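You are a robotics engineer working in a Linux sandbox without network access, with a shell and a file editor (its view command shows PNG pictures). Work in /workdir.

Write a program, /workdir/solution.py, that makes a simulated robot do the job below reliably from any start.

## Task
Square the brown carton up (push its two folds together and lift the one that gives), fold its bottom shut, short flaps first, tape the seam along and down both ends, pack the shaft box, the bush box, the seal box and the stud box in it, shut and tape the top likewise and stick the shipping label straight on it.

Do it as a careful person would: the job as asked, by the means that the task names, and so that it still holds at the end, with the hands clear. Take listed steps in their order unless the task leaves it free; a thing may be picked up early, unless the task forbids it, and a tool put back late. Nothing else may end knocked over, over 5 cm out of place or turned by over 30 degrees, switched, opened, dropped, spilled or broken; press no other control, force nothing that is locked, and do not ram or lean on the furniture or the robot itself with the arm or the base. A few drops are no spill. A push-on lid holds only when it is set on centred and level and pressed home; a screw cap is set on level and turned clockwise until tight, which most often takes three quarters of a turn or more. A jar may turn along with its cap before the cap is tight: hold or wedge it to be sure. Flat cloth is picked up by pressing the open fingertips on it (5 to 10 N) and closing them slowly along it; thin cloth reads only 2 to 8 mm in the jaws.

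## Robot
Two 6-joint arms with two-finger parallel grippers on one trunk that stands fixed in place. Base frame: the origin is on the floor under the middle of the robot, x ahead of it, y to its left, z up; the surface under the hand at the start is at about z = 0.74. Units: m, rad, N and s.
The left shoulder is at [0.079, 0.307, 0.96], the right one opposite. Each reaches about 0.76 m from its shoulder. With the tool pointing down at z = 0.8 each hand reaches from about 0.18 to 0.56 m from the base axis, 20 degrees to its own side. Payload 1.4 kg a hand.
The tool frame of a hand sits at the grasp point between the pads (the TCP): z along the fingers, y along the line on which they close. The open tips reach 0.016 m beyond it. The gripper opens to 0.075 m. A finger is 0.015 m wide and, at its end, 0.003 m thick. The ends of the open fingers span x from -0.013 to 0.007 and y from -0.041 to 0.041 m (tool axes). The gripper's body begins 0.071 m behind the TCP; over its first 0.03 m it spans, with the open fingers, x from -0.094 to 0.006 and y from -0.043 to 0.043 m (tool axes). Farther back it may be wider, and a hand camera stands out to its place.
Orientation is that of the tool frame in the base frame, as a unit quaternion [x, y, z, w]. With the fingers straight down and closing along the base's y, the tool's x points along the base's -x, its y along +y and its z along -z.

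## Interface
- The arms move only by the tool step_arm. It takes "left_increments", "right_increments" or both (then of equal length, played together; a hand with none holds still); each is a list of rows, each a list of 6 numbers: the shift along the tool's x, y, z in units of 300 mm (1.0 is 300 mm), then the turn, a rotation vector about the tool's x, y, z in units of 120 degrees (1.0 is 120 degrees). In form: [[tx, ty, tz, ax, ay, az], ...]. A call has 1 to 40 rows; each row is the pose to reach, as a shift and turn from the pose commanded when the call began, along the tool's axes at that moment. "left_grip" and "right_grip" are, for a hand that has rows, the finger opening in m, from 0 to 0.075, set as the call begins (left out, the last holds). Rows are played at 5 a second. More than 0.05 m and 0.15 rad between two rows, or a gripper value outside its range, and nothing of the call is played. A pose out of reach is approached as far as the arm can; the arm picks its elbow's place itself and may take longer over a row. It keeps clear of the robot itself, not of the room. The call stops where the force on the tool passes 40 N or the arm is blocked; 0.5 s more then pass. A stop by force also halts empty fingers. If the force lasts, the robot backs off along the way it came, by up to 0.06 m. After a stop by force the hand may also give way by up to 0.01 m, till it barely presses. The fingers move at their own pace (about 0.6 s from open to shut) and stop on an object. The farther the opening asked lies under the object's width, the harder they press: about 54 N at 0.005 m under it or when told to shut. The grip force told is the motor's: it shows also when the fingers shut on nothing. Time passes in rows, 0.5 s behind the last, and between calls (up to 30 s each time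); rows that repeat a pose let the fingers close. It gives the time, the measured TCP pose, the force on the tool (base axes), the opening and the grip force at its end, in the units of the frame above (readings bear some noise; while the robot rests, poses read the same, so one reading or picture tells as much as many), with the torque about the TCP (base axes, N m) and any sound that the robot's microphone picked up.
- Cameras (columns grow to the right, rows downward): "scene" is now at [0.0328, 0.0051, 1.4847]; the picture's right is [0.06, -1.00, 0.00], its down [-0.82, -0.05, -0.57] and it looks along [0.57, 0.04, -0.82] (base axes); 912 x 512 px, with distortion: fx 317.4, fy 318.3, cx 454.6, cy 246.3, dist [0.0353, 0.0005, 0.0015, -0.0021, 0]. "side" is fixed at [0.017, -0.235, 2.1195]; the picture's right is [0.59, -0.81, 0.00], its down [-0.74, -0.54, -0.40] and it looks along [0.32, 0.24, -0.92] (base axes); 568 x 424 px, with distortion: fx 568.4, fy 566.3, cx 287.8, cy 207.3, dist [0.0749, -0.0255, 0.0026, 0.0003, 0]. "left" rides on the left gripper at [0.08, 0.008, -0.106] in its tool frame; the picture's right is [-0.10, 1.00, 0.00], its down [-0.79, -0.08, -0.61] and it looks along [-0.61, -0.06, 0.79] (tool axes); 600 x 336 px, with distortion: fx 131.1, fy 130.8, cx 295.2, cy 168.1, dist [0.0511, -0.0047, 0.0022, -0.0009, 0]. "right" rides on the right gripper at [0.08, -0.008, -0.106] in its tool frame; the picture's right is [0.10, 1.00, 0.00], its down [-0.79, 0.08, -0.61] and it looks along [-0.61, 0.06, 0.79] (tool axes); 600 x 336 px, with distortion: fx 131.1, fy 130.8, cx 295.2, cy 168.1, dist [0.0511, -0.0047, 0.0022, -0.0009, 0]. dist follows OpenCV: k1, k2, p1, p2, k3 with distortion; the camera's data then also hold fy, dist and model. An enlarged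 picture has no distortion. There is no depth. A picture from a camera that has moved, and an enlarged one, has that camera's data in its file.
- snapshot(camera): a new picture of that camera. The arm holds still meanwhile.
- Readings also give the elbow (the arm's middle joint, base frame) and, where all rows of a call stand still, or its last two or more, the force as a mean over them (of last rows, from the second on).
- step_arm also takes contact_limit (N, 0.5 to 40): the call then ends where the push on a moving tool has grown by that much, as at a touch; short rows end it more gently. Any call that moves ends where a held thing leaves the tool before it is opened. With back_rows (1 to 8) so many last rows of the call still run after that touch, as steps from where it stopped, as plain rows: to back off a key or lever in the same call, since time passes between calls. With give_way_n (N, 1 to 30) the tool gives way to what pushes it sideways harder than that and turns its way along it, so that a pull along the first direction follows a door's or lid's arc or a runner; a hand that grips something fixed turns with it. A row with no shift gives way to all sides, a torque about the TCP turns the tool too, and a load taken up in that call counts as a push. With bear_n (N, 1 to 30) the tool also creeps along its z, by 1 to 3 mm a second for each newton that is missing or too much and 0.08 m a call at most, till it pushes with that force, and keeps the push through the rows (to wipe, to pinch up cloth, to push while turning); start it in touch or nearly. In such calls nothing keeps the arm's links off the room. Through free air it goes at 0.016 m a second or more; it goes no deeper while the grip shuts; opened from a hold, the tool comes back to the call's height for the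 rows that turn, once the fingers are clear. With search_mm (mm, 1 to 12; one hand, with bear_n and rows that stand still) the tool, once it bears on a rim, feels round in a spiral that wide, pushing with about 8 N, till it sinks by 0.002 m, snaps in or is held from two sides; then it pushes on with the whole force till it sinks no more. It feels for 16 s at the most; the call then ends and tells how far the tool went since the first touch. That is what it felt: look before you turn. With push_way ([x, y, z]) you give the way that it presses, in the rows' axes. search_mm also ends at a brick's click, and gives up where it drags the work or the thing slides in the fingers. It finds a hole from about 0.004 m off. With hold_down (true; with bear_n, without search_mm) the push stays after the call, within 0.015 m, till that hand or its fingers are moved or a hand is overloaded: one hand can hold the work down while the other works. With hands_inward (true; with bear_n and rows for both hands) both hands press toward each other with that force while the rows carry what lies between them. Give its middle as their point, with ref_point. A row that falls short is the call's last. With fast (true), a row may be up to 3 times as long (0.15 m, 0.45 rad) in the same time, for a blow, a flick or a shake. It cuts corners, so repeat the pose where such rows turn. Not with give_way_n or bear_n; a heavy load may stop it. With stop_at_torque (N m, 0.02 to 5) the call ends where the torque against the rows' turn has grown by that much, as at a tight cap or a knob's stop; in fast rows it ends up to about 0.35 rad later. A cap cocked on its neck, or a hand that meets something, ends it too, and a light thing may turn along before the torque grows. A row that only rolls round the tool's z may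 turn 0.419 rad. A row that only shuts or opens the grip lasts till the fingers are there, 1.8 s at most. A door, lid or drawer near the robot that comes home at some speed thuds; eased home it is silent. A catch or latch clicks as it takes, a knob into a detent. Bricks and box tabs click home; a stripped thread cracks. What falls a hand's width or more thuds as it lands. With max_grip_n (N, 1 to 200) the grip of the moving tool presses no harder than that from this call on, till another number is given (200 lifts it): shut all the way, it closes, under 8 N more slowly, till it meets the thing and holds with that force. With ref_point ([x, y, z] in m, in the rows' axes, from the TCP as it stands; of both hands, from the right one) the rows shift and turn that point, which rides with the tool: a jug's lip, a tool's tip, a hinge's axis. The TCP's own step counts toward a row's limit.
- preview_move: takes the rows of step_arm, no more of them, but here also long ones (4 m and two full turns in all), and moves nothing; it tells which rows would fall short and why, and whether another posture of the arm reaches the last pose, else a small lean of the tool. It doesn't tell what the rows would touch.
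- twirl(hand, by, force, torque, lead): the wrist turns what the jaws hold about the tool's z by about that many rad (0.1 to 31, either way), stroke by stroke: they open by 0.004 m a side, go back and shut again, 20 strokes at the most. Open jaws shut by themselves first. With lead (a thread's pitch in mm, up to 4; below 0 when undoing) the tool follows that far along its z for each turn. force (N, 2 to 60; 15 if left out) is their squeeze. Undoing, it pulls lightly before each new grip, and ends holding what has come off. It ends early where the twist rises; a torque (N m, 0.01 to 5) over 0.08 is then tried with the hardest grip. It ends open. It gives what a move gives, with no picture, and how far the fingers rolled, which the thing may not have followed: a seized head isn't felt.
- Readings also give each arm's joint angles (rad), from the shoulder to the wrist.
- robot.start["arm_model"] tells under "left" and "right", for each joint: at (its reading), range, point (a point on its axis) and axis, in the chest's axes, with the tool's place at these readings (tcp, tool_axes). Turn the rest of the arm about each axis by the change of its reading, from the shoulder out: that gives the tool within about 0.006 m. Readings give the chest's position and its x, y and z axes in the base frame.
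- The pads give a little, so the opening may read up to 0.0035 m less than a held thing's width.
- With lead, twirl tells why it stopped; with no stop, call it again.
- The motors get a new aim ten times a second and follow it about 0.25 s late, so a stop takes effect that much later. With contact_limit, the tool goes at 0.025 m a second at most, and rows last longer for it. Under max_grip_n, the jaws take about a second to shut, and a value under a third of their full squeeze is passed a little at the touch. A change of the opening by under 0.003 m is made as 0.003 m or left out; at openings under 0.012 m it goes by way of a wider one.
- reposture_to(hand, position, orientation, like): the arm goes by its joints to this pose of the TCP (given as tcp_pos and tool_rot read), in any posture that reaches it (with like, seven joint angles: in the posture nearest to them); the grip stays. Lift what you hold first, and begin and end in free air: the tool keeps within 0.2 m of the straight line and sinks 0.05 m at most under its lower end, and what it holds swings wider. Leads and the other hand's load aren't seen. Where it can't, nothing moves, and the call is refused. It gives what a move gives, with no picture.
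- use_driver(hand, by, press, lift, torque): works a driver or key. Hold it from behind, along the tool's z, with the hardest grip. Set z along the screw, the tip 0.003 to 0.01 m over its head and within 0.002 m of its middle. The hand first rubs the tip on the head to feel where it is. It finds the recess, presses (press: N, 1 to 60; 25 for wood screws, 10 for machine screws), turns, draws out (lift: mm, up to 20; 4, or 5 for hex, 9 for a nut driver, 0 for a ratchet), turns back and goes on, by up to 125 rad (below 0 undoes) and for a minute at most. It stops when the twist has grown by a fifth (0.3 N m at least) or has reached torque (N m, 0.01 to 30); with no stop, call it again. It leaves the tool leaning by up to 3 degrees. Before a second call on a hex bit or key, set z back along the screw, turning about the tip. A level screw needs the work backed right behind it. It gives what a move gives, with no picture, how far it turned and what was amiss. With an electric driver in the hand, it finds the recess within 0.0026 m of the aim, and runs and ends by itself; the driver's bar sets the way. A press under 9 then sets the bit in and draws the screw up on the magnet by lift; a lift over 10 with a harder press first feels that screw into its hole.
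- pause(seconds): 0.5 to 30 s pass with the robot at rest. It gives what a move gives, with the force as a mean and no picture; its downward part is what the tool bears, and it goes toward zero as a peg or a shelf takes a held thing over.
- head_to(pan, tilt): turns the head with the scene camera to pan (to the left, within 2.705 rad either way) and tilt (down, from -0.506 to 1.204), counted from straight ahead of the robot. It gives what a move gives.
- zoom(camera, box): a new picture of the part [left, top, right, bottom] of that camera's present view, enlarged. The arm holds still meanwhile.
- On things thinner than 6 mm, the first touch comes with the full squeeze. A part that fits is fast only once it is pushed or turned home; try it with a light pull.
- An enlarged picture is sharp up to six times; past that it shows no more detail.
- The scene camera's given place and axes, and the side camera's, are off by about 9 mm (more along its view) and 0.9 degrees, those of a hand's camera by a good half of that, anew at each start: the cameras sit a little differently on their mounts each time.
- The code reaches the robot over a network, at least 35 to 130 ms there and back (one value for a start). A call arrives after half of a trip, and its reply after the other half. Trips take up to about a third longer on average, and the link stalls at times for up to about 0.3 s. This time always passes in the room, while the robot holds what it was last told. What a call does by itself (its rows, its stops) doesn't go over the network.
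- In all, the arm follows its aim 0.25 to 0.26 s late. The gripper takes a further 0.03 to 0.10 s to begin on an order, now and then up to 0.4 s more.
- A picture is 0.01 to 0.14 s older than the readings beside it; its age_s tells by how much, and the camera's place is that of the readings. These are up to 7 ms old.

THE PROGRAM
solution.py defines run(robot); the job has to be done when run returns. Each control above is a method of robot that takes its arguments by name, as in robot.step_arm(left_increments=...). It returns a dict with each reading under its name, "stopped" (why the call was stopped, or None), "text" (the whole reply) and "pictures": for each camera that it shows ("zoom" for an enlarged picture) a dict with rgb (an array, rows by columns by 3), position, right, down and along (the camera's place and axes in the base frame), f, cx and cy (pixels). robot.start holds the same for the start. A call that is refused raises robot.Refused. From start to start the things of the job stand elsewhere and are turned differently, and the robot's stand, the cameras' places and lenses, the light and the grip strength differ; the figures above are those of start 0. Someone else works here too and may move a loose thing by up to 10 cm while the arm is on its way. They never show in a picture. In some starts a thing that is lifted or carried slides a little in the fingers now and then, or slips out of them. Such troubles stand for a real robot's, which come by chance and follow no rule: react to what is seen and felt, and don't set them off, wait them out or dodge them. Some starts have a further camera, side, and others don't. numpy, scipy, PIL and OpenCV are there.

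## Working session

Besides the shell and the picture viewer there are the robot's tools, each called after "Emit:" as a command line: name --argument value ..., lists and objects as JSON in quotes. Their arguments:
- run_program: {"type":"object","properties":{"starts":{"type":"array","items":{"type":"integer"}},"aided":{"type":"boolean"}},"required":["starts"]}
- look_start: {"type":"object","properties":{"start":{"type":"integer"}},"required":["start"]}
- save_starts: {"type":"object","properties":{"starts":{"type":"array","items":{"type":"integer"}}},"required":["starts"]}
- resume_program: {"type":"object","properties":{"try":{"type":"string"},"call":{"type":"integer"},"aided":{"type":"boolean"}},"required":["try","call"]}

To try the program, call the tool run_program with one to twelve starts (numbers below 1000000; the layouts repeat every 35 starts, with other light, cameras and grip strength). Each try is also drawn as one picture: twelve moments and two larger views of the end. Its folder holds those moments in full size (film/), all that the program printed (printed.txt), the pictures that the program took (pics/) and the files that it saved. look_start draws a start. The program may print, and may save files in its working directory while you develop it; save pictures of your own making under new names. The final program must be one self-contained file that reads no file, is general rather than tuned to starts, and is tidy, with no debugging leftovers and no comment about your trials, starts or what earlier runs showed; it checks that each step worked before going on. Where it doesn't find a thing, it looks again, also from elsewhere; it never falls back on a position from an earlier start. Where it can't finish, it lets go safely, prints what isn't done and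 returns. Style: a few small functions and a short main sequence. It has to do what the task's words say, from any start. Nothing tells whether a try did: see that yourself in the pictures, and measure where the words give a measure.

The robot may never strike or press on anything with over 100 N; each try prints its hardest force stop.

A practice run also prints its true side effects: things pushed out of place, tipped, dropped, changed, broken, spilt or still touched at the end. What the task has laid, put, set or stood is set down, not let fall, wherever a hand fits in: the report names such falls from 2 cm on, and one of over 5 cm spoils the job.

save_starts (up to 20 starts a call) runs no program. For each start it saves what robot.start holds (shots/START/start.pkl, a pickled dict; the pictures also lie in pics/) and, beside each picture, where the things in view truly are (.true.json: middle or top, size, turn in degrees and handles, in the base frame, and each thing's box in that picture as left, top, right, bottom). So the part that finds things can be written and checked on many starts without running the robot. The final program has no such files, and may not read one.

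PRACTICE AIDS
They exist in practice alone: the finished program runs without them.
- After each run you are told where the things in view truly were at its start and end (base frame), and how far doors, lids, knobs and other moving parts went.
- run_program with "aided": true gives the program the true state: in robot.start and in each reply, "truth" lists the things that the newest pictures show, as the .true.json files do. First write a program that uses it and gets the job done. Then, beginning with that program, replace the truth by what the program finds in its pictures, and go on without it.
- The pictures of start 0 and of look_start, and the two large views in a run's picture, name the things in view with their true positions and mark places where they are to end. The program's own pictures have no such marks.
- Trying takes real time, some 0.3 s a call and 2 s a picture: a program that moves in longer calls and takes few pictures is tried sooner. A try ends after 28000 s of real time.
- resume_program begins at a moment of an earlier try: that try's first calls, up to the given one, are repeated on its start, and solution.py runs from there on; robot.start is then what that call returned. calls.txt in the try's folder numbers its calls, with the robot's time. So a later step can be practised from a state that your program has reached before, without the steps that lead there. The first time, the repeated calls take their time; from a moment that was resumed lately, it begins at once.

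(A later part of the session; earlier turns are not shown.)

```bash
cd /workdir && sed -n 1,330p src/d_see.py
```

```text
# ---------------------------------------------------------------- seeing

# Colours by brightness (against the wood), red over green and green over blue (against grey), all as logarithms.
COLOURS = {
    'grey': lambda bright, red, yellow: np.hypot(red - 0.03, yellow - 0.03) < 0.19,
    'white': lambda bright, red, yellow: (np.hypot(red - 0.03, yellow - 0.03) < 0.19) & (bright > 0.15),
    'black': lambda bright, red, yellow: (bright < -0.75) & (yellow < 0.45) & (red < 0.35),
    'brown': lambda bright, red, yellow: (abs(red - 0.26) < 0.15) & (abs(yellow - 0.43) < 0.22),
    'orange': lambda bright, red, yellow: (red > 0.32) & (yellow > 1.5 * red + 0.03),
    'red': lambda bright, red, yellow: (red > yellow + 0.25) | (red > 0.6) & (red > 0.9 * yellow),
    'blue': lambda bright, red, yellow: yellow < -0.2,
    'green': lambda bright, red, yellow: (red < -0.15) & (yellow > 0.24),
    'yellow': lambda bright, red, yellow: (red < 0.32) & (yellow > 0.75)}
PLATE = np.array([0.156, 0.409, 0.89])   # the front left corner of the plate that carries the arms


class View:
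    """A picture with its camera; grey is how a grey thing looks in it."""

    def __init__(self, picture, error=np.eye(4), grey=(0, 0, 0)):
        self.eye = pose(picture['position'], np.column_stack([picture[k] for k in ('right', 'down', 'along')])) @ error
        self.focus = np.array([picture['f'], picture.get('fy', picture['f'])])
        self.middle = np.array([picture['cx'], picture['cy']])
        self.lens = np.array(picture.get('dist', np.zeros(5)), float)
        light = np.log(cv2.GaussianBlur(np.float32(picture['rgb']), (0, 0), 1.1) + 2)
        self.tones = np.dstack([light.mean(2), -np.diff(light)]) - np.float32(grey)
        self.size = np.array(light.shape[1::-1])
        brown = self.shows('brown')
        self.tones[..., 0] -= np.percentile(self.tones[brown, 0], 65) if brown.sum() > 500 else np.median(self.tones[..., 0])
        self.hidden = np.zeros_like(brown)

    def shows(self, colour):
        return COLOURS[colour](*np.moveaxis(self.tones, -1, 0))

    def pinkness(self):
        """Above zero on card, below it on wood."""
        return 1.5 * self.tones[..., 1] - self.tones[..., 2] + 0.08

    def pixels(self, points):
        d = (np.asarray(points, float) - self.eye[:3, 3]) @ self.eye[:3, :3]
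        x, y = (np.clip(d[..., k] / np.maximum(d[..., 2], 0.02), -3, 3) for k in (0, 1))
        k1, k2, p1, p2, k3 = self.lens
        r = x * x + y * y
        s = 1 + r * (k1 + r * (k2 + r * k3))
        bent = np.stack([x * s + 2 * p1 * x * y + p2 * (r + 2 * x * x), y * s + p1 * (r + 2 * y * y) + 2 * p2 * x * y], -1)
        return self.middle + self.focus * bent

    def sample(self, image, pixels):
        uv = np.float32(pixels).reshape(-1, pixels.shape[-2], 2)
        values = cv2.remap(np.float32(image), uv, None, cv2.INTER_LINEAR, borderMode=cv2.BORDER_REPLICATE)
        return values.reshape(pixels.shape[:-1] + image.shape[2:])

    def contains(self, pixels):
        return ((pixels > 0) & (pixels < self.size - 1)).all(-1)

    def plan(self, mask, z, step=0.004):
        """A mask of the picture laid on a level plane, and where each of its cells lies."""
        points = np.stack(np.meshgrid(np.arange(0.1, 1.05, step), np.arange(-0.85, 0.85, step), z, indexing='ij'), -1)[:, :, 0]
        pixels = self.pixels(points)
        return (self.sample(mask, pixels) > 0.5) & self.contains(pixels), points

    def cover(self, faces, shrink=1):
        """The pixels that these four-sided faces fill, in a picture that many times smaller."""
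        mask = np.zeros(-(-self.size[::-1] // shrink), np.uint8)
        for corners in np.int32(np.round(16 * self.pixels(faces) / shrink)):
            cv2.fillConvexPoly(mask, corners, 1, shift=4)
        return mask.view(bool)

    def shade(self, balls):
        """The pixels that these balls fill."""
        mask = np.zeros(self.size[::-1], np.uint8)
        depths = (balls[:, :3] - self.eye[:3, 3]) @ self.eye[:3, 2]
        for centre, radius in zip(self.pixels(balls[:, :3]), self.focus[0] * (balls[:, 3] + 0.018) / np.maximum(depths, 0.05)):
            cv2.circle(mask, tuple(map(int, centre)), int(radius), 1, -1)
        return mask.view(bool)


def look(rig, point=None, radius=None):
    """A new head picture, enlarged round the point if one is given."""
    if point is None:
        rig.wide = rig.call('snapshot', camera='scene')['pictures']['scene']
        return head_view(rig, rig.wide)
    wide = View(rig.wide, rig.mount)
    half = min(wide.size[1] / 2, wide.focus[1] * radius / np.linalg.norm(point - wide.eye[:3, 3])) * wide.size / wide.size[1]
    middle = np.clip(wide.pixels(point), half, wide.size - half)
    box = [int(round(v)) for v in (*(middle - half), *(middle + half))]
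    return head_view(rig, rig.call('zoom', camera='scene', box=box)['pictures']['zoom'])


def head_view(rig, picture):
    """A picture of the head camera, with what the robot and its loads hide in it."""
    view = View(picture, rig.mount, rig.grey)
    view.hidden = view.cover(face(PLATE * [1, -1, 1] + 0.004 * X, -0.15 * X, 2 * PLATE[1] * Y)[None])
    for hand in HANDS:
        balls = arm_balls(hand, joints(hand, rig.at(hand)), rig.riding(hand))[0]
        dull = view.shows('grey') | view.shows('black')
        view.hidden |= dull & (view.shade(np.vstack([balls[:10], np.r_[shoulder(hand), 0.07]])) | view.shade(balls[10:]) & ~view.shows('white'))
        if len(rig.load[hand]):
            view.hidden |= view.shade(balls[-len(rig.load[hand]):]) & ~view.shows('brown')
    view.hidden = ndimage.binary_dilation(view.hidden, iterations=2)
    return view


def hand_view(rig, hand):
    """A new picture of a hand's camera, whose colour cast is told by the wood and the card in it."""
    picture = rig.call('snapshot', camera=hand)['pictures'][hand]
    view = View(picture)
    view = View(picture, grey=(np.median(view.tones[view.shows('brown')], 0) - [0, 0.27, 0.48]) * [0, 1, 1] if view.shows('brown').any() else 0 * Z)
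    view.hidden = (view.shows('grey') | view.shows('black')) & ~view.shows('white')
    return view


def patches(mask, least=1):
    """The connected parts of a mask, the largest first."""
    labels, _ = ndimage.label(mask)
    sizes = np.bincount(labels.ravel())
    return [labels == i for i in np.argsort(-sizes) if i and sizes[i] >= least]


# ---------------------------------------------------------------- fitting shapes to pictures

def face(corner, a, b):
    return np.add(corner, [0 * a, a, a + b, b])


def cuboid(low, high):
    a, b, c = np.diag(np.subtract(high, low))
    return np.array([face(low + c, a, b), face(low, a, c), face(low, b, c), face(low + b, a, c), face(low + a, b, c)])


def disc(centre, radius):
    rim = np.array([centre + radius * turn(Z, a) @ X for a in range(0, 361, 30)])
    return np.array([[centre, *rim[k:k + 3]] for k in range(0, 12, 2)])


def placed(shape, values):
    """The faces of a shape; the values are its x, y and yaw, and then those that bend it."""
    return put(flat(*values[:3]), shape(*values[3:]))


def climb(score, values, steps, rounds=4):
    """The values with the highest score near these, and that score."""
    values = np.array(values, float)
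    top = score(values)
    moves = [sign * move for move in np.diag(steps) if move.any() for sign in (1, -1)]
    for scale in 0.5 ** np.arange(rounds):
        for _ in range(10):
            before = top
            for move in moves:
                trial = score(values + scale * move)
                if trial > top:
                    top, values = trial, values + scale * move
            if top == before:
                break
    return top, values


def fit_outline(view, signs, shape, starts, steps):
    """Lays a shape over the pixels that speak for it (signs above 0) and off those that speak against it."""
    small = cv2.blur(signs, (2, 2))[::2, ::2]

    def score(values):
        return small[view.cover(placed(shape, values), 2)].sum()

    starts = sorted(starts, key=score, reverse=True)[:6]
    rough = max((climb(score, values, steps, 3) for values in starts), key=lambda pair: pair[0])[1]
    return climb(score, rough, np.divide(steps, 4), 3)[1]


def agreement(view, signs, faces):
    """How well the picture bears out these faces (1 at best), and the share of them that it shows."""
    inside = view.cover(faces)
    rim = ndimage.binary_dilation(inside, iterations=12) & ~ndimage.binary_dilation(inside, iterations=3)
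    known = abs(signs[inside]).sum() + 1
    spilt = np.maximum(signs[rim], 0).sum() / (abs(signs[rim]).sum() + 1)
    shown = view.contains(view.pixels(faces)).mean() * (1 - view.hidden[inside].sum() / (inside.sum() + 1))
    return signs[inside].sum() / known - spilt, shown


def edge_pieces(faces, count=6):
    """The sides of the faces, each cut into pieces, as pairs of points."""
    shares = (np.arange(count)[:, None] + [0.1, 0.9]) / count
    return (faces[:, :, None, None] + shares[..., None] * (np.roll(faces, -1, 1) - faces)[:, :, None, None]).reshape(-1, 2, 3)


def in_sight(view, pieces, faces):
    """Which pieces of edge neither the faces nor the arms hide."""
    eye, points = view.eye[:3, 3], pieces.reshape(-1, 3)
    frames = np.stack([faces[:, 1] - faces[:, 0], faces[:, 3] - faces[:, 0]], -1)
    inverses = np.linalg.inv(np.concatenate([frames, unit_rows(np.cross(frames[..., 0], frames[..., 1]))[..., None]], -1))
    start = np.einsum('fij,fj->fi', inverses, eye - faces[:, 0])[:, None]
    way = np.einsum('fij,nj->fni', inverses, points - eye)
    share = -start[..., 2] / (way[..., 2] + 1e-12)
    met = (start + share[..., None] * way)[..., :2]
    behind = ((share < 0.997) & (abs(met - 0.5) < 0.5).all(-1)).any(0).reshape(-1, 2).any(1)
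    pixels = view.pixels(pieces)
    covered = view.sample(cv2.dilate(np.uint8(view.hidden), np.ones((13, 13))), pixels).any(1)
    return ~behind & ~covered & view.contains(pixels).all(1)


def unit_rows(vectors):
    return vectors / (np.linalg.norm(vectors, axis=-1, keepdims=True) + 1e-12)


def contrasts(view, pixels, reach):
    """For pieces of edge: their normals, and how sharp an edge lies at each whole pixel within reach beside them."""
    normals = unit_rows((pixels[:, 1] - pixels[:, 0]) @ [[0, 1], [-1, 0]])
    along = np.linspace(pixels[:, 0], pixels[:, 1], 12, axis=1)
    across = np.arange(-reach - 1, reach + 2)[:, None, None] * normals[:, None, None]
    profiles = view.sample(view.tones, along[:, None] + across).mean(2) * [1, 2, 2]
    return normals, np.linalg.norm(profiles[:, 2:] - profiles[:, :-2], axis=-1)


def edge_marks(view, faces, weights=1):
    """The weighted lengths of the pieces of edge that should show of these faces, and how sharp each of them is."""
    pieces = edge_pieces(faces)
    weights = in_sight(view, pieces, faces) * weights
    pixels = view.pixels(pieces[weights > 0])
    sharp = contrasts(view, pixels, 2)[1].max(1) if len(pixels) else np.zeros(0)
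    return weights[weights > 0] * np.linalg.norm(pixels[:, 1] - pixels[:, 0], axis=1), sharp


def sharpness(view, faces, weights=1):
    lengths, sharp = edge_marks(view, faces, weights)
    return lengths @ (sharp / (sharp + 0.2) - 0.3)


def fit_edges(view, shape, values, spread, reach=22):
    """Moves a shape, by about this spread, so that most of its edges come to lie on sharp ones in the picture."""
    faces = placed(shape, values)
    seen = in_sight(view, edge_pieces(faces), faces)
    if seen.sum() < 6:
        return values
    pixels = view.pixels(edge_pieces(faces)[seen])
    normals, sharp = contrasts(view, pixels, reach)
    marks = sharp / (sharp + 0.12) * np.linalg.norm(pixels[:, 1] - pixels[:, 0], axis=1)[:, None] / 40
    slopes = np.array([((view.pixels(edge_pieces(placed(shape, values + move))[seen]) - pixels).mean(1) * normals).sum(1) for move in np.diag(spread)])
    chance, kept = np.random.default_rng(0), np.zeros((1, len(values)))
    for width in np.geomspace(1.2, 0.04, 12):
        guesses = chance.choice(kept, 600) + chance.normal(0, width, (600, len(values))) * (chance.random((600, len(values))) < 0.6)
        offsets = np.clip(np.int32(guesses @ slopes + reach + 0.5), 0, 2 * reach)
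        scores = ndimage.gaussian_filter1d(marks, 0.8 + 1.5 * width, axis=1)[np.arange(len(marks)), offsets].sum(1)
        kept = guesses[np.argsort(0.25 * (guesses ** 2).sum(1) - scores)[:20]]
    return values + kept.mean(0) * spread


Sighting = namedtuple('Sighting', 'quality place bends')
FAIR = 0.52   # the least quality at which a fit is believed


class Looks:
    """What a thing looks like: its shape, which may bend in these ways, and the signs that a picture gives of it."""

    def __init__(self, shape, signs, radius, bends=((),), steps=(), refine=None, good=0.72, period=180):
        self.shape, self.signs, self.radius, self.bends, self.refine = shape, signs, radius, bends, refine
        self.steps, self.good, self.period = np.r_[0.07 * radius, 0.07 * radius, 8, steps], good, period
        self.middle = shape(*bends[0]).mean((0, 1))

    def match(self, view, place, share=0.75, yaws=(0,)):
        """The best fit near this place; it counts for nothing unless the picture shows that share of the thing."""
        view.eye[2, 3] += TABLE - place[2, 3]
        signs = np.float32(self.signs(view))
        turned = [place @ pose(self.middle, turn(Z, yaw)) @ pose(-self.middle) for yaw in yaws]
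        values = fit_outline(view, signs, self.shape, [np.r_[T[:2, 3], yaw_of(T), bend] for T in turned for bend in self.bends], self.steps)
        if self.refine:
            values = self.refine(view, signs, self.shape, values)
        quality, shown = agreement(view, signs, placed(self.shape, values))
        if self.refine:
            lengths, sharp = edge_marks(view, placed(self.shape, values))
            quality = 0.3 * quality + 0.7 * lengths @ (sharp > 0.07) / (lengths.sum() + 1)
        log('   match', values, round(quality, 2), round(shown, 2), keep_match(self, view, values, quality, shown))
        return Sighting(quality * (shown > share), flat(*values[:3], place[2, 3]), values[3:])

    def check(self, rig, place, *options):
        return self.match(look(rig, put(place, self.middle), self.radius), place, *options)

    def likely_places(self, view, z):
        """The places at this height that look most like the thing, the best first."""
        mask, points = view.plan(self.signs(view) > 0.5, z + self.middle[2])
        faces = self.shape(*self.bends[0]) - self.middle
        half, scores = int(np.linalg.norm(faces[..., :2], axis=-1).max() / 0.004) + 5, 0
        for yaw in range(0, self.period, 15):
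            inside = np.zeros((2 * half + 1,) * 2, np.uint8)
            for corners in put(flat(0, 0, yaw), faces)[..., 1::-1]:
                cv2.fillConvexPoly(inside, np.int32(np.round(half + corners / 0.004)), 1)
            kernel = 2.0 * inside - cv2.dilate(inside, np.ones((7, 7)))
            scores = np.maximum(scores, cv2.filter2D(np.float32(mask), -1, kernel, borderType=cv2.BORDER_CONSTANT))
        least = max(6, 0.1 * scores.max())
        while scores.max() > least:
            point = points[np.unravel_index(scores.argmax(), scores.shape)]
            scores[np.linalg.norm(points - point, axis=-1) < 0.6 * self.radius] = 0
            yield point

    def sightings(self, rig, name, guess, z):
        """Looks where the thing should be, then again with the arms aside, then all over the table, then with the head turned."""
        if guess is not None:
            yield self.check(rig, guess)
            for hand in sorted(HANDS, key=lambda hand: gap(rig.at(hand), guess)[0]):
                if rig.retire(hand):
                    yield self.check(rig, guess)
        others = [b for other in ('gun', 'leaflet') if other != name for b in rig.blocks.get(other, ())]
        about = pose(R=np.eye(3) if guess is None else guess[:3, :3]) @ pose(-self.middle)
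        for pan in (0, 0.3, -0.3):
            view = turn_head(rig, pan)
            for height in sorted({z, z if guess is None else guess[2, 3]}, reverse=True):
                points = [p for p in self.likely_places(view, height) if clearance(np.r_[p, 0][None, None], others)[0] > 0.01]
                for point in points[:3]:
                    yield self.check(rig, moved(about, point), 0.5, range(10 - self.period // 2, self.period // 2, 20))

    def search(self, rig, name, guess=None, z=TABLE):
        """The thing's place and how it is bent; the more looks it takes, the less good the best of them need be."""
        found = Sighting(0, None, ())
        for count, sighting in enumerate(self.sightings(rig, name, guess, z)):
            found = max(found, sighting, key=lambda fit: fit.quality)
            if found.quality > max(FAIR, self.good - 0.05 * count):
                break
        if rig.head[0]:
            turn_head(rig, 0)
        if found.quality < FAIR:
            raise Trouble(f'the {name} is not to be seen as it should be')
        return found.place, found.bends


def turn_head(rig, pan, tilt=1.05):
    if rig.head != (pan, tilt):
        rig.head = pan, tilt
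        rig.call('head_to', pan=pan, tilt=tilt)
    return look(rig)
```

```bash
cd /workdir && sed -n 331,640p src/d_see.py
```

```text
# ---------------------------------------------------------------- finding the things

def hulls(mask):
    """The mask with each of its parts filled up to be convex."""
    filled = np.uint8(mask)
    for part in cv2.findContours(filled, cv2.RETR_EXTERNAL, cv2.CHAIN_APPROX_SIMPLE)[0]:
        cv2.fillConvexPoly(filled, cv2.convexHull(part), 1)
    return filled.view(bool)


def signs_of(colour, against, fill=ndimage.binary_fill_holes):
    """Pixels of the colour, and what they enclose, speak for a thing."""
    def signs(view):
        own = fill(ndimage.binary_closing(view.shows(colour), iterations=2))
        return np.where(own, 1.0, -1.0 * np.any([view.shows(other) for other in against], 0)) * ~view.hidden

    return signs


def card_signs(view):
    return np.where(view.shows('brown'), np.clip(view.pinkness() / 0.025, -1, 1), -1.0 * view.shows('grey')) * ~view.hidden * (view.tones[..., 0] > -1.6)


def gun_shape():
    """Its red hub and handle."""
    return np.vstack([disc(np.array([0.037, 0.009, 0.053]), 0.038), cuboid(np.array([-0.15, -0.028, 0.016]), [-0.021, -0.007, 0.041])])


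def label_shape():
    return face([-0.057, -0.038, 0], 0.114 * X, 0.076 * Y)[None]


def tube_shape(near):
    """The carton on its long wall; its near end reaches so far."""
    def faces(shear):
        corner, depth, length = np.array([-near, -LENGTH, 0.003]), (near + DEPTH + FLAP) * X, 2 * LENGTH * Y
        side = 2 * WIDTH * turn(X, -shear) @ -Y + 0.004 * Z
        return np.array([face(corner, depth, length), face(corner + side, depth, length), face(corner, depth, side), face(corner + length, depth, side)])

    return faces


def skewed(degrees):
    return np.eye(3) + np.radians(degrees) * np.outer(X, Y)


def upright_shape(end):
    """The standing carton: its four flaps, then its four walls."""
    def faces(skew, *angles):
        flaps, walls = [], []
        for way, angle in zip((Y, -Y, X, -X), angles):
            along, inward = np.cross(Z, way), np.sin(np.radians(angle)) * -way + np.cos(np.radians(angle)) * Z
            half, foot = along * [WIDTH, LENGTH, 0], way * [WIDTH, LENGTH, 0]
            hinge = foot + (CREASE[end] - 0.0035 * abs(way[1])) * Z + 0.002 * np.cross(along, inward)
            flaps.append(face(hinge - half + 0.002 * along, 2 * half - 0.004 * along, FLAP * inward))
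            walls.append(face(foot + 0.0015 * (way - along) - half, 2 * half + 0.003 * along, CREASE[end] * Z))
        return np.array(flaps + walls) @ skewed(skew)

    return faces


def shut_shape(end):
    return lambda skew: cuboid(np.array([-WIDTH - 0.0015, -LENGTH - 0.0015, 0]), [WIDTH + 0.0015, LENGTH + 0.0015, CREASE[end] + 0.002]) @ skewed(skew)


def refine_walls(view, signs, shape, values, bends=(3,)):
    """Fits the edges from several beginnings, since shadows and the leaflet can lead the outline astray."""
    spread, given = np.r_[0.007, 0.007, 2.5, bends], values[3:]
    for _ in range(2):
        starts = [np.r_[values[:3] + move, given] for move in np.vstack([np.zeros(3), np.diag([0.016, 0.016, 7]), -np.diag([0.016, 0.016, 7])])]
        values = max((fit_edges(view, shape, start, spread) for start in starts), key=lambda fit: sharpness(view, placed(shape, fit)))
    return values


def refine_tube(view, signs, shape, values):
    """Tries other shears that leave the upper wall in place, since the outline tells little of the shear."""
    def sheared(shear):
        shift = 2 * WIDTH * (np.cos(np.radians(shear)) - np.cos(np.radians(values[3]))) * turn(Z, values[2]) @ Y
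        return fit_edges(view, shape, np.r_[values[:3] + shift, shear], spread)

    spread = np.array([0.006, 0.006, 2, 3.5])
    fits = map(sheared, {max(2, round(values[3]) + more) for more in range(-21, 29, 7)})
    return fit_edges(view, shape, max(fits, key=lambda fit: sharpness(view, placed(shape, fit)) - 100 * (fit[3] < -2)), spread)


def refine_upright(view, signs, shape, values):
    """Finds each flap's angle by where its edges show, the free one above all, and fits all edges."""
    def score(k, angle):
        faces = placed(shape, np.r_[values[:4 + k], angle, values[5 + k:]])
        weights = np.kron(np.eye(8)[k], np.repeat([0, 0.3, 1, 0.3], 6))
        return sharpness(view, faces, weights) + 0.12 * small[view.cover(faces, 2)].sum() - 0.05 * abs(angle - values[4 + k])

    small = cv2.blur(signs, (2, 2))[::2, ::2]
    values = refine_walls(view, signs, shape, values, (3, 0.1, 0.1, 4, 4))
    for _ in range(2):
        for k in (3, 2, 0, 1):
            values[4 + k] = max(np.arange(-12, 93 if k > 1 else 120, 3), key=lambda angle: score(k, angle))
        values = fit_edges(view, shape, values, np.array([0.005, 0.005, 2, 3, 4, 4, 4, 4]))
    return values


BOX_COLOURS = dict(zip(BOXES, ('blue', 'green', 'yellow', 'red')))
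LOOKS = {name: Looks(lambda name=name: cuboid(*np.array(SHAPES[name][0])), signs_of(colour, ('brown', 'orange', *BOX_COLOURS.values()), hulls), 0.13)
         for name, colour in BOX_COLOURS.items()}
LOOKS.update({
    'gun': Looks(gun_shape, signs_of('red', ('brown', 'orange', 'grey')), 0.18, period=360),
    'label': Looks(label_shape, signs_of('white', ('brown', 'orange', 'black')), 0.125),
    'tube': Looks(tube_shape(DEPTH + FLAP), card_signs, 0.27, [(2,), (25,), (55,), (90,)], [6], refine_tube, 0.66),
    'tipped': Looks(tube_shape(DEPTH + 0.004), card_signs, 0.25, [(90,)], [0], refine_walls)})
for end in CREASE:
    LOOKS[end + ' open'] = Looks(upright_shape(end), card_signs, 0.25, [(0, 0, 0, 0, 0)], [0] * 5, partial(refine_walls, bends=(3,) * 5), 0.62)
    LOOKS[end + ' folded'] = LOOKS[end + ' ajar'] = Looks(
        upright_shape(end), card_signs, 0.25, [(0, 60, 60, 0, 0), (0, 95, 95, 0, 0), (0, 90, 90, 0, 27), (0, 90, 90, 53, 53)], [0] * 5, refine_upright, 0.62)
    LOOKS[end + ' shut'] = Looks(shut_shape(end), card_signs, 0.25, [(0,)], [0], refine_walls)


def plate_edges(view):
    """Pieces of the plate's edge that the retired arms leave in sight, and how sharp an edge, and the first one outward, is beside them."""
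    front, side, z = PLATE
    corners = np.array([[-0.07, -side, z], [front, -side, z], [front, side, z], [-0.07, side, z]])
    pieces = edge_pieces(corners[None], 24)[:72]
    pieces = pieces[view.contains(view.pixels(pieces) + [0, 6]).all(1) & (abs(pieces[:, :, 0] - 0.06) > 0.066).all(1)]
    normals, sharp = contrasts(view, view.pixels(pieces), 32)
    sharp = np.minimum(sharp, 0.25)
    return pieces.mean(1), normals, sharp, sharp - np.pad(np.maximum.accumulate(sharp, 1), ((0, 0), (4, 0)))[:, :-4]


def calibrate(rig, views):
    """Finds how the head camera sits on its mount, from the edges of the robot's own plate."""
    def mount(u):
        return pose(u[:3] * [0.006, 0.006, 0.011], Rotation.from_rotvec(0.009 * u[3:]).as_matrix())

    def offsets(u):
        return np.concatenate([((view.pixels(put(view.eye @ np.linalg.inv(mount(u)) @ np.linalg.inv(view.eye), points)) - view.pixels(points)) * normals).sum(1)
                               for view, (points, normals, _, _) in zip(views, edges)])

    edges = [plate_edges(view) for view in views]
    sharp, first = (np.vstack([edge[k] for edge in edges]) for k in (2, 3))
    slopes, places, u = np.array([offsets(step) for step in np.eye(6)]), np.arange(-32, 33), np.zeros(6)
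    for blur in (3, 2, 1.3, 1):
        guesses = u + np.random.default_rng(0).normal(0, 0.15 * blur ** 2, (8000, 6))
        marks = ndimage.gaussian_filter1d(np.clip(first, 0, 0.08), blur, axis=1)
        u = guesses[(marks[np.arange(len(marks)), np.clip(np.int32(np.round(guesses @ slopes)) + 32, 0, 64)].sum(1) - 0.01 * (guesses ** 2).sum(1)).argmax()]
    for reach in (3, 2):
        window = sharp * (abs(places - offsets(u)[:, None]) <= reach)
        peak = window ** 2 * (window > 0.6 * window.max(1, keepdims=True))
        found, weights = peak @ places / (peak.sum(1) + 1e-9), np.clip(window.max(1) / 0.05 - 0.3, 0, 1)
        u = least_squares(lambda v: np.r_[2 * np.arctan(1.5 * weights * (offsets(v) - found)), v], u).x
    log('mount', u, np.sort(abs(offsets(u) - found))[::8], keep_plate(edges, found, weights))
    rig.mount = mount(u)


def balance(rig):
    """Finds the head camera's colour cast from the grey plate and the flat carton, which is the pinkest of what is brown."""
    view = View(rig.wide)
    rig.grey = np.median(view.tones[view.cover(face([0.05, -0.15, PLATE[2]], 0.07 * X, 0.3 * Y)[None])], 0) * [0, 1, 1]
    view = View(rig.wide, grey=rig.grey)
    rig.grey[2] -= np.percentile(cv2.blur(view.pinkness(), (5, 5))[cv2.erode(np.uint8(view.shows('brown')), np.ones((7, 7))) > 0], 92) - 0.028


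def find_table(rig, view):
    """The table's edges and the leaflet that stands on it."""
    wood, points = view.plan(view.shows('brown'), TABLE)
    top = points[patches(ndimage.binary_opening(wood, iterations=2))[0]]
    edge = np.percentile(top[:, 0], 0.3) + 0.012
    right, left = np.percentile(top[top[:, 0] < edge + 0.4, 1], [0.2, 99.8])
    rig.table = block(pose(), [edge, right, -2], [edge + 0.7, left, 0])
    rig.blocks['table'] = [block(pose(), [edge - 0.02, right, 0.6], [1.2, left, TABLE])]
    pale = view.plan(view.shows('white') & ~view.hidden, TABLE)[0] & (points[..., 0] > edge + 0.35)
    pale = ndimage.binary_fill_holes(ndimage.binary_closing(pale, iterations=3))
    for sheet in patches(ndimage.binary_opening(pale, np.ones((3, 40))), 1000)[:1]:
        foot = np.percentile(points[sheet, 0], 1)
        low, high = np.percentile(points[sheet & (points[..., 0] < foot + 0.06), 1], [1, 99])
        rig.blocks['leaflet'] = [block(pose([foot - 0.005, 0, TABLE], turn(Y, 12)), [0, low - 0.01, 0], [0.12, high + 0.01, 0.29])]
        log('leaflet', round(foot, 3), round(low, 3), round(high, 3))
    log('table', round(edge, 3), round(right, 3), round(left, 3))


def find(rig, name):
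    """Where the gun or a box lies."""
    return note(rig, name, LOOKS[name].search(rig, name, rig.places.get(name))[0])


def has_moved(rig, hand, name):
    """Whether the camera of the hand that is about to take a thing misses it at a place where it had not missed it before."""
    place, before = rig.places[name], rig.missed.get(name)
    found = LOOKS[name].match(hand_view(rig, hand), place, 0.1)
    if found.quality > 0.4 and gap(found.place, place)[0] < 0.028 or before is not None and gap(before, place)[0] < 0.012:
        return False
    rig.missed[name] = place
    return True


def find_label(rig):
    """Where the label lies on its feeder; its free end is the one toward the robot."""
    F = rig.places['label'] = LOOKS['label'].search(rig, 'label', rig.places.get('label'), TABLE + 0.075)[0]
    note(rig, 'feeder', moved(F, 0.026 * F[:3, 0] - 0.075 * Z))
    return F


def label_waits(rig):
    """Whether the label is still on its feeder."""
    try:
        return gap(LOOKS['label'].search(rig, 'label', rig.places['label'], TABLE + 0.075)[0], rig.places['label'])[0] < 0.13
    except Trouble:
        return False


def find_tube(rig):
    """Where the carton lies on its long wall, and how far it is opened."""
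    C, (shear,) = LOOKS['tube'].search(rig, 'carton', rig.places.get('carton'))
    return note_tube(rig, C, shear)


def find_carton(rig, shape=None):
    """Where the squared carton is, which must be in this shape or else in its last; how its flaps stand is kept too."""
    C, bends = LOOKS[shape or rig.shape].search(rig, 'carton', rig.places['carton'])
    rig.flaps = dict(zip(('left', 'right', 'far', 'near'), bends[1:]))
    return note(rig, 'carton', C, shape or rig.shape)


def find_held_carton(rig, shape):
    """Where the carton is while a hand holds it; if too little of it shows, where it was last seen."""
    found = LOOKS[shape].check(rig, rig.places['carton'], 0.3)
    return note(rig, 'carton', found.place if found.quality > 0.65 else rig.places['carton'], shape)


def find_roller(rig, guess, least):
    """Two ways across the line of sight to the middle of the gun's roller, and a point on that line; None if its black end is hidden."""
    R, view = (rig.at('right') @ np.linalg.inv(TAPING_GRASP))[:3, :3], look(rig, guess, 0.11)
    end = view.cover(put(pose(guess, R), np.vstack([disc(up * Z, 0.012) for up in (0.0245, 0.027)])))
    ring = ndimage.binary_dilation(end, iterations=9) & ~ndimage.binary_dilation(end, iterations=3)
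    box = ndimage.find_objects(np.uint8(ring))[0]

    def share(mask, where):
        return cv2.matchTemplate(np.float32(mask), np.float32(where[box] / where.sum()), cv2.TM_CCORR)

    black = view.shows('black')
    scores = (share(black, end) - share(black, ring)) * (share(view.shows('brown') | view.shows('orange'), ring) > 0.3)
    shifts = np.stack(np.meshgrid(np.arange(scores.shape[1]) - box[1].start, np.arange(scores.shape[0]) - box[0].start), -1)
    shifts = shifts / view.focus * ((guess - view.eye[:3, 3]) @ view.eye[:3, 2])
    scores = cv2.GaussianBlur(scores, (0, 0), 1.5) * (np.linalg.norm(shifts, axis=-1) < 0.038)
    point = guess + view.eye[:3, :2] @ shifts[np.unravel_index(scores.argmax(), scores.shape)]
    log('   roller', scores.max().round(2), ((point - guess) * 1000).round())
    return (axes(point - view.eye[:3, 3], Z).T[:2], point) if scores.max() > least else None


def taped_share(view, C, start, stop):
    """The share of a line on the carton along which tape is seen."""
    pixels = view.pixels(put(C, np.linspace(start, stop, 40)[None]))
    return (view.sample(view.shows('orange'), pixels) > 0.5).sum() / ((view.sample(view.hidden, pixels) < 0.5).sum() + 0.1)


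def is_taped(rig, end):
    """Whether tape is seen all along the seam and well down the end that faces the camera."""
    C, top = find_carton(rig, end + ' shut'), CREASE[end] + 0.003
    view = look(rig, put(C, top * Z), 0.17)
    shares = taped_share(view, C, [0, -0.112, top], [0, 0.112, top]), taped_share(view, C, [0, LENGTH + 0.002, top - 0.012], [0, LENGTH + 0.002, top - 0.037])
    log('taped shares', shares)
    return shares[0] > 0.9 and shares[1] > 0.7


def has_turned(rig, before, after):
    """Whether the carton looks more like its new shape than its old one; once it is taped, the tape's place tells."""
    C = rig.places['carton']
    view = look(rig, put(C, 0.09 * Z), 0.27)
    old = LOOKS[before].match(view, C, 0.3)
    if before == 'tube':
        return LOOKS[after].match(view, C, 0.3).quality > old.quality
    seam = np.array([-DEPTH - 0.005, 0, WIDTH] if before == 'tipped' else [0, 0, CREASE['bottom'] + 0.003])
    log('   old seam', taped_share(view, old.place, seam - 0.1 * Y, seam + 0.1 * Y))
    return taped_share(view, old.place, seam - 0.1 * Y, seam + 0.1 * Y) < 0.5


def is_packed(rig, C, name):
    """Whether the left hand's camera, or else the head's, sees the box inside the carton."""
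    def sees(view):
        inner = view.cover(put(C, face([-0.075, -0.11, BOXES[name][2]], 0.15 * X, 0.22 * Y))[None])
        inner &= view.cover(put(C, face([-WIDTH, -LENGTH, CREASE['top'] + FLAP], 2 * WIDTH * X, 2 * LENGTH * Y))[None])
        return (inner & view.shows(BOX_COLOURS[name])).sum() > 25

    return sees(hand_view(rig, 'left')) or sees(look(rig, put(C, 0.05 * Z), 0.2))


def find_laid_label(rig, P):
    """Where the label lies on the carton, about at the place P; None if it is not seen there."""
    found = LOOKS['label'].check(rig, P, 0.4)
    return found.place if found.quality > 0.4 else None


def survey(rig):
    """Takes the arms aside and finds everything."""
    rig.blocks['table'] = [block(pose(), [0.15, -1, 0.6], [1.2, 1, TABLE + 0.08])]
    rig.retire()
    turn_head(rig, 0, 1.2)
    steep = rig.wide
    turn_head(rig, 0)
    balance(rig)
    calibrate(rig, [head_view(rig, steep), head_view(rig, rig.wide)])
    find_table(rig, head_view(rig, rig.wide))
    find_tube(rig)
    find_label(rig)
    for name in ('gun', *BOXES):
        find(rig, name)
    rig.places['gun home'] = rig.places['gun']
```

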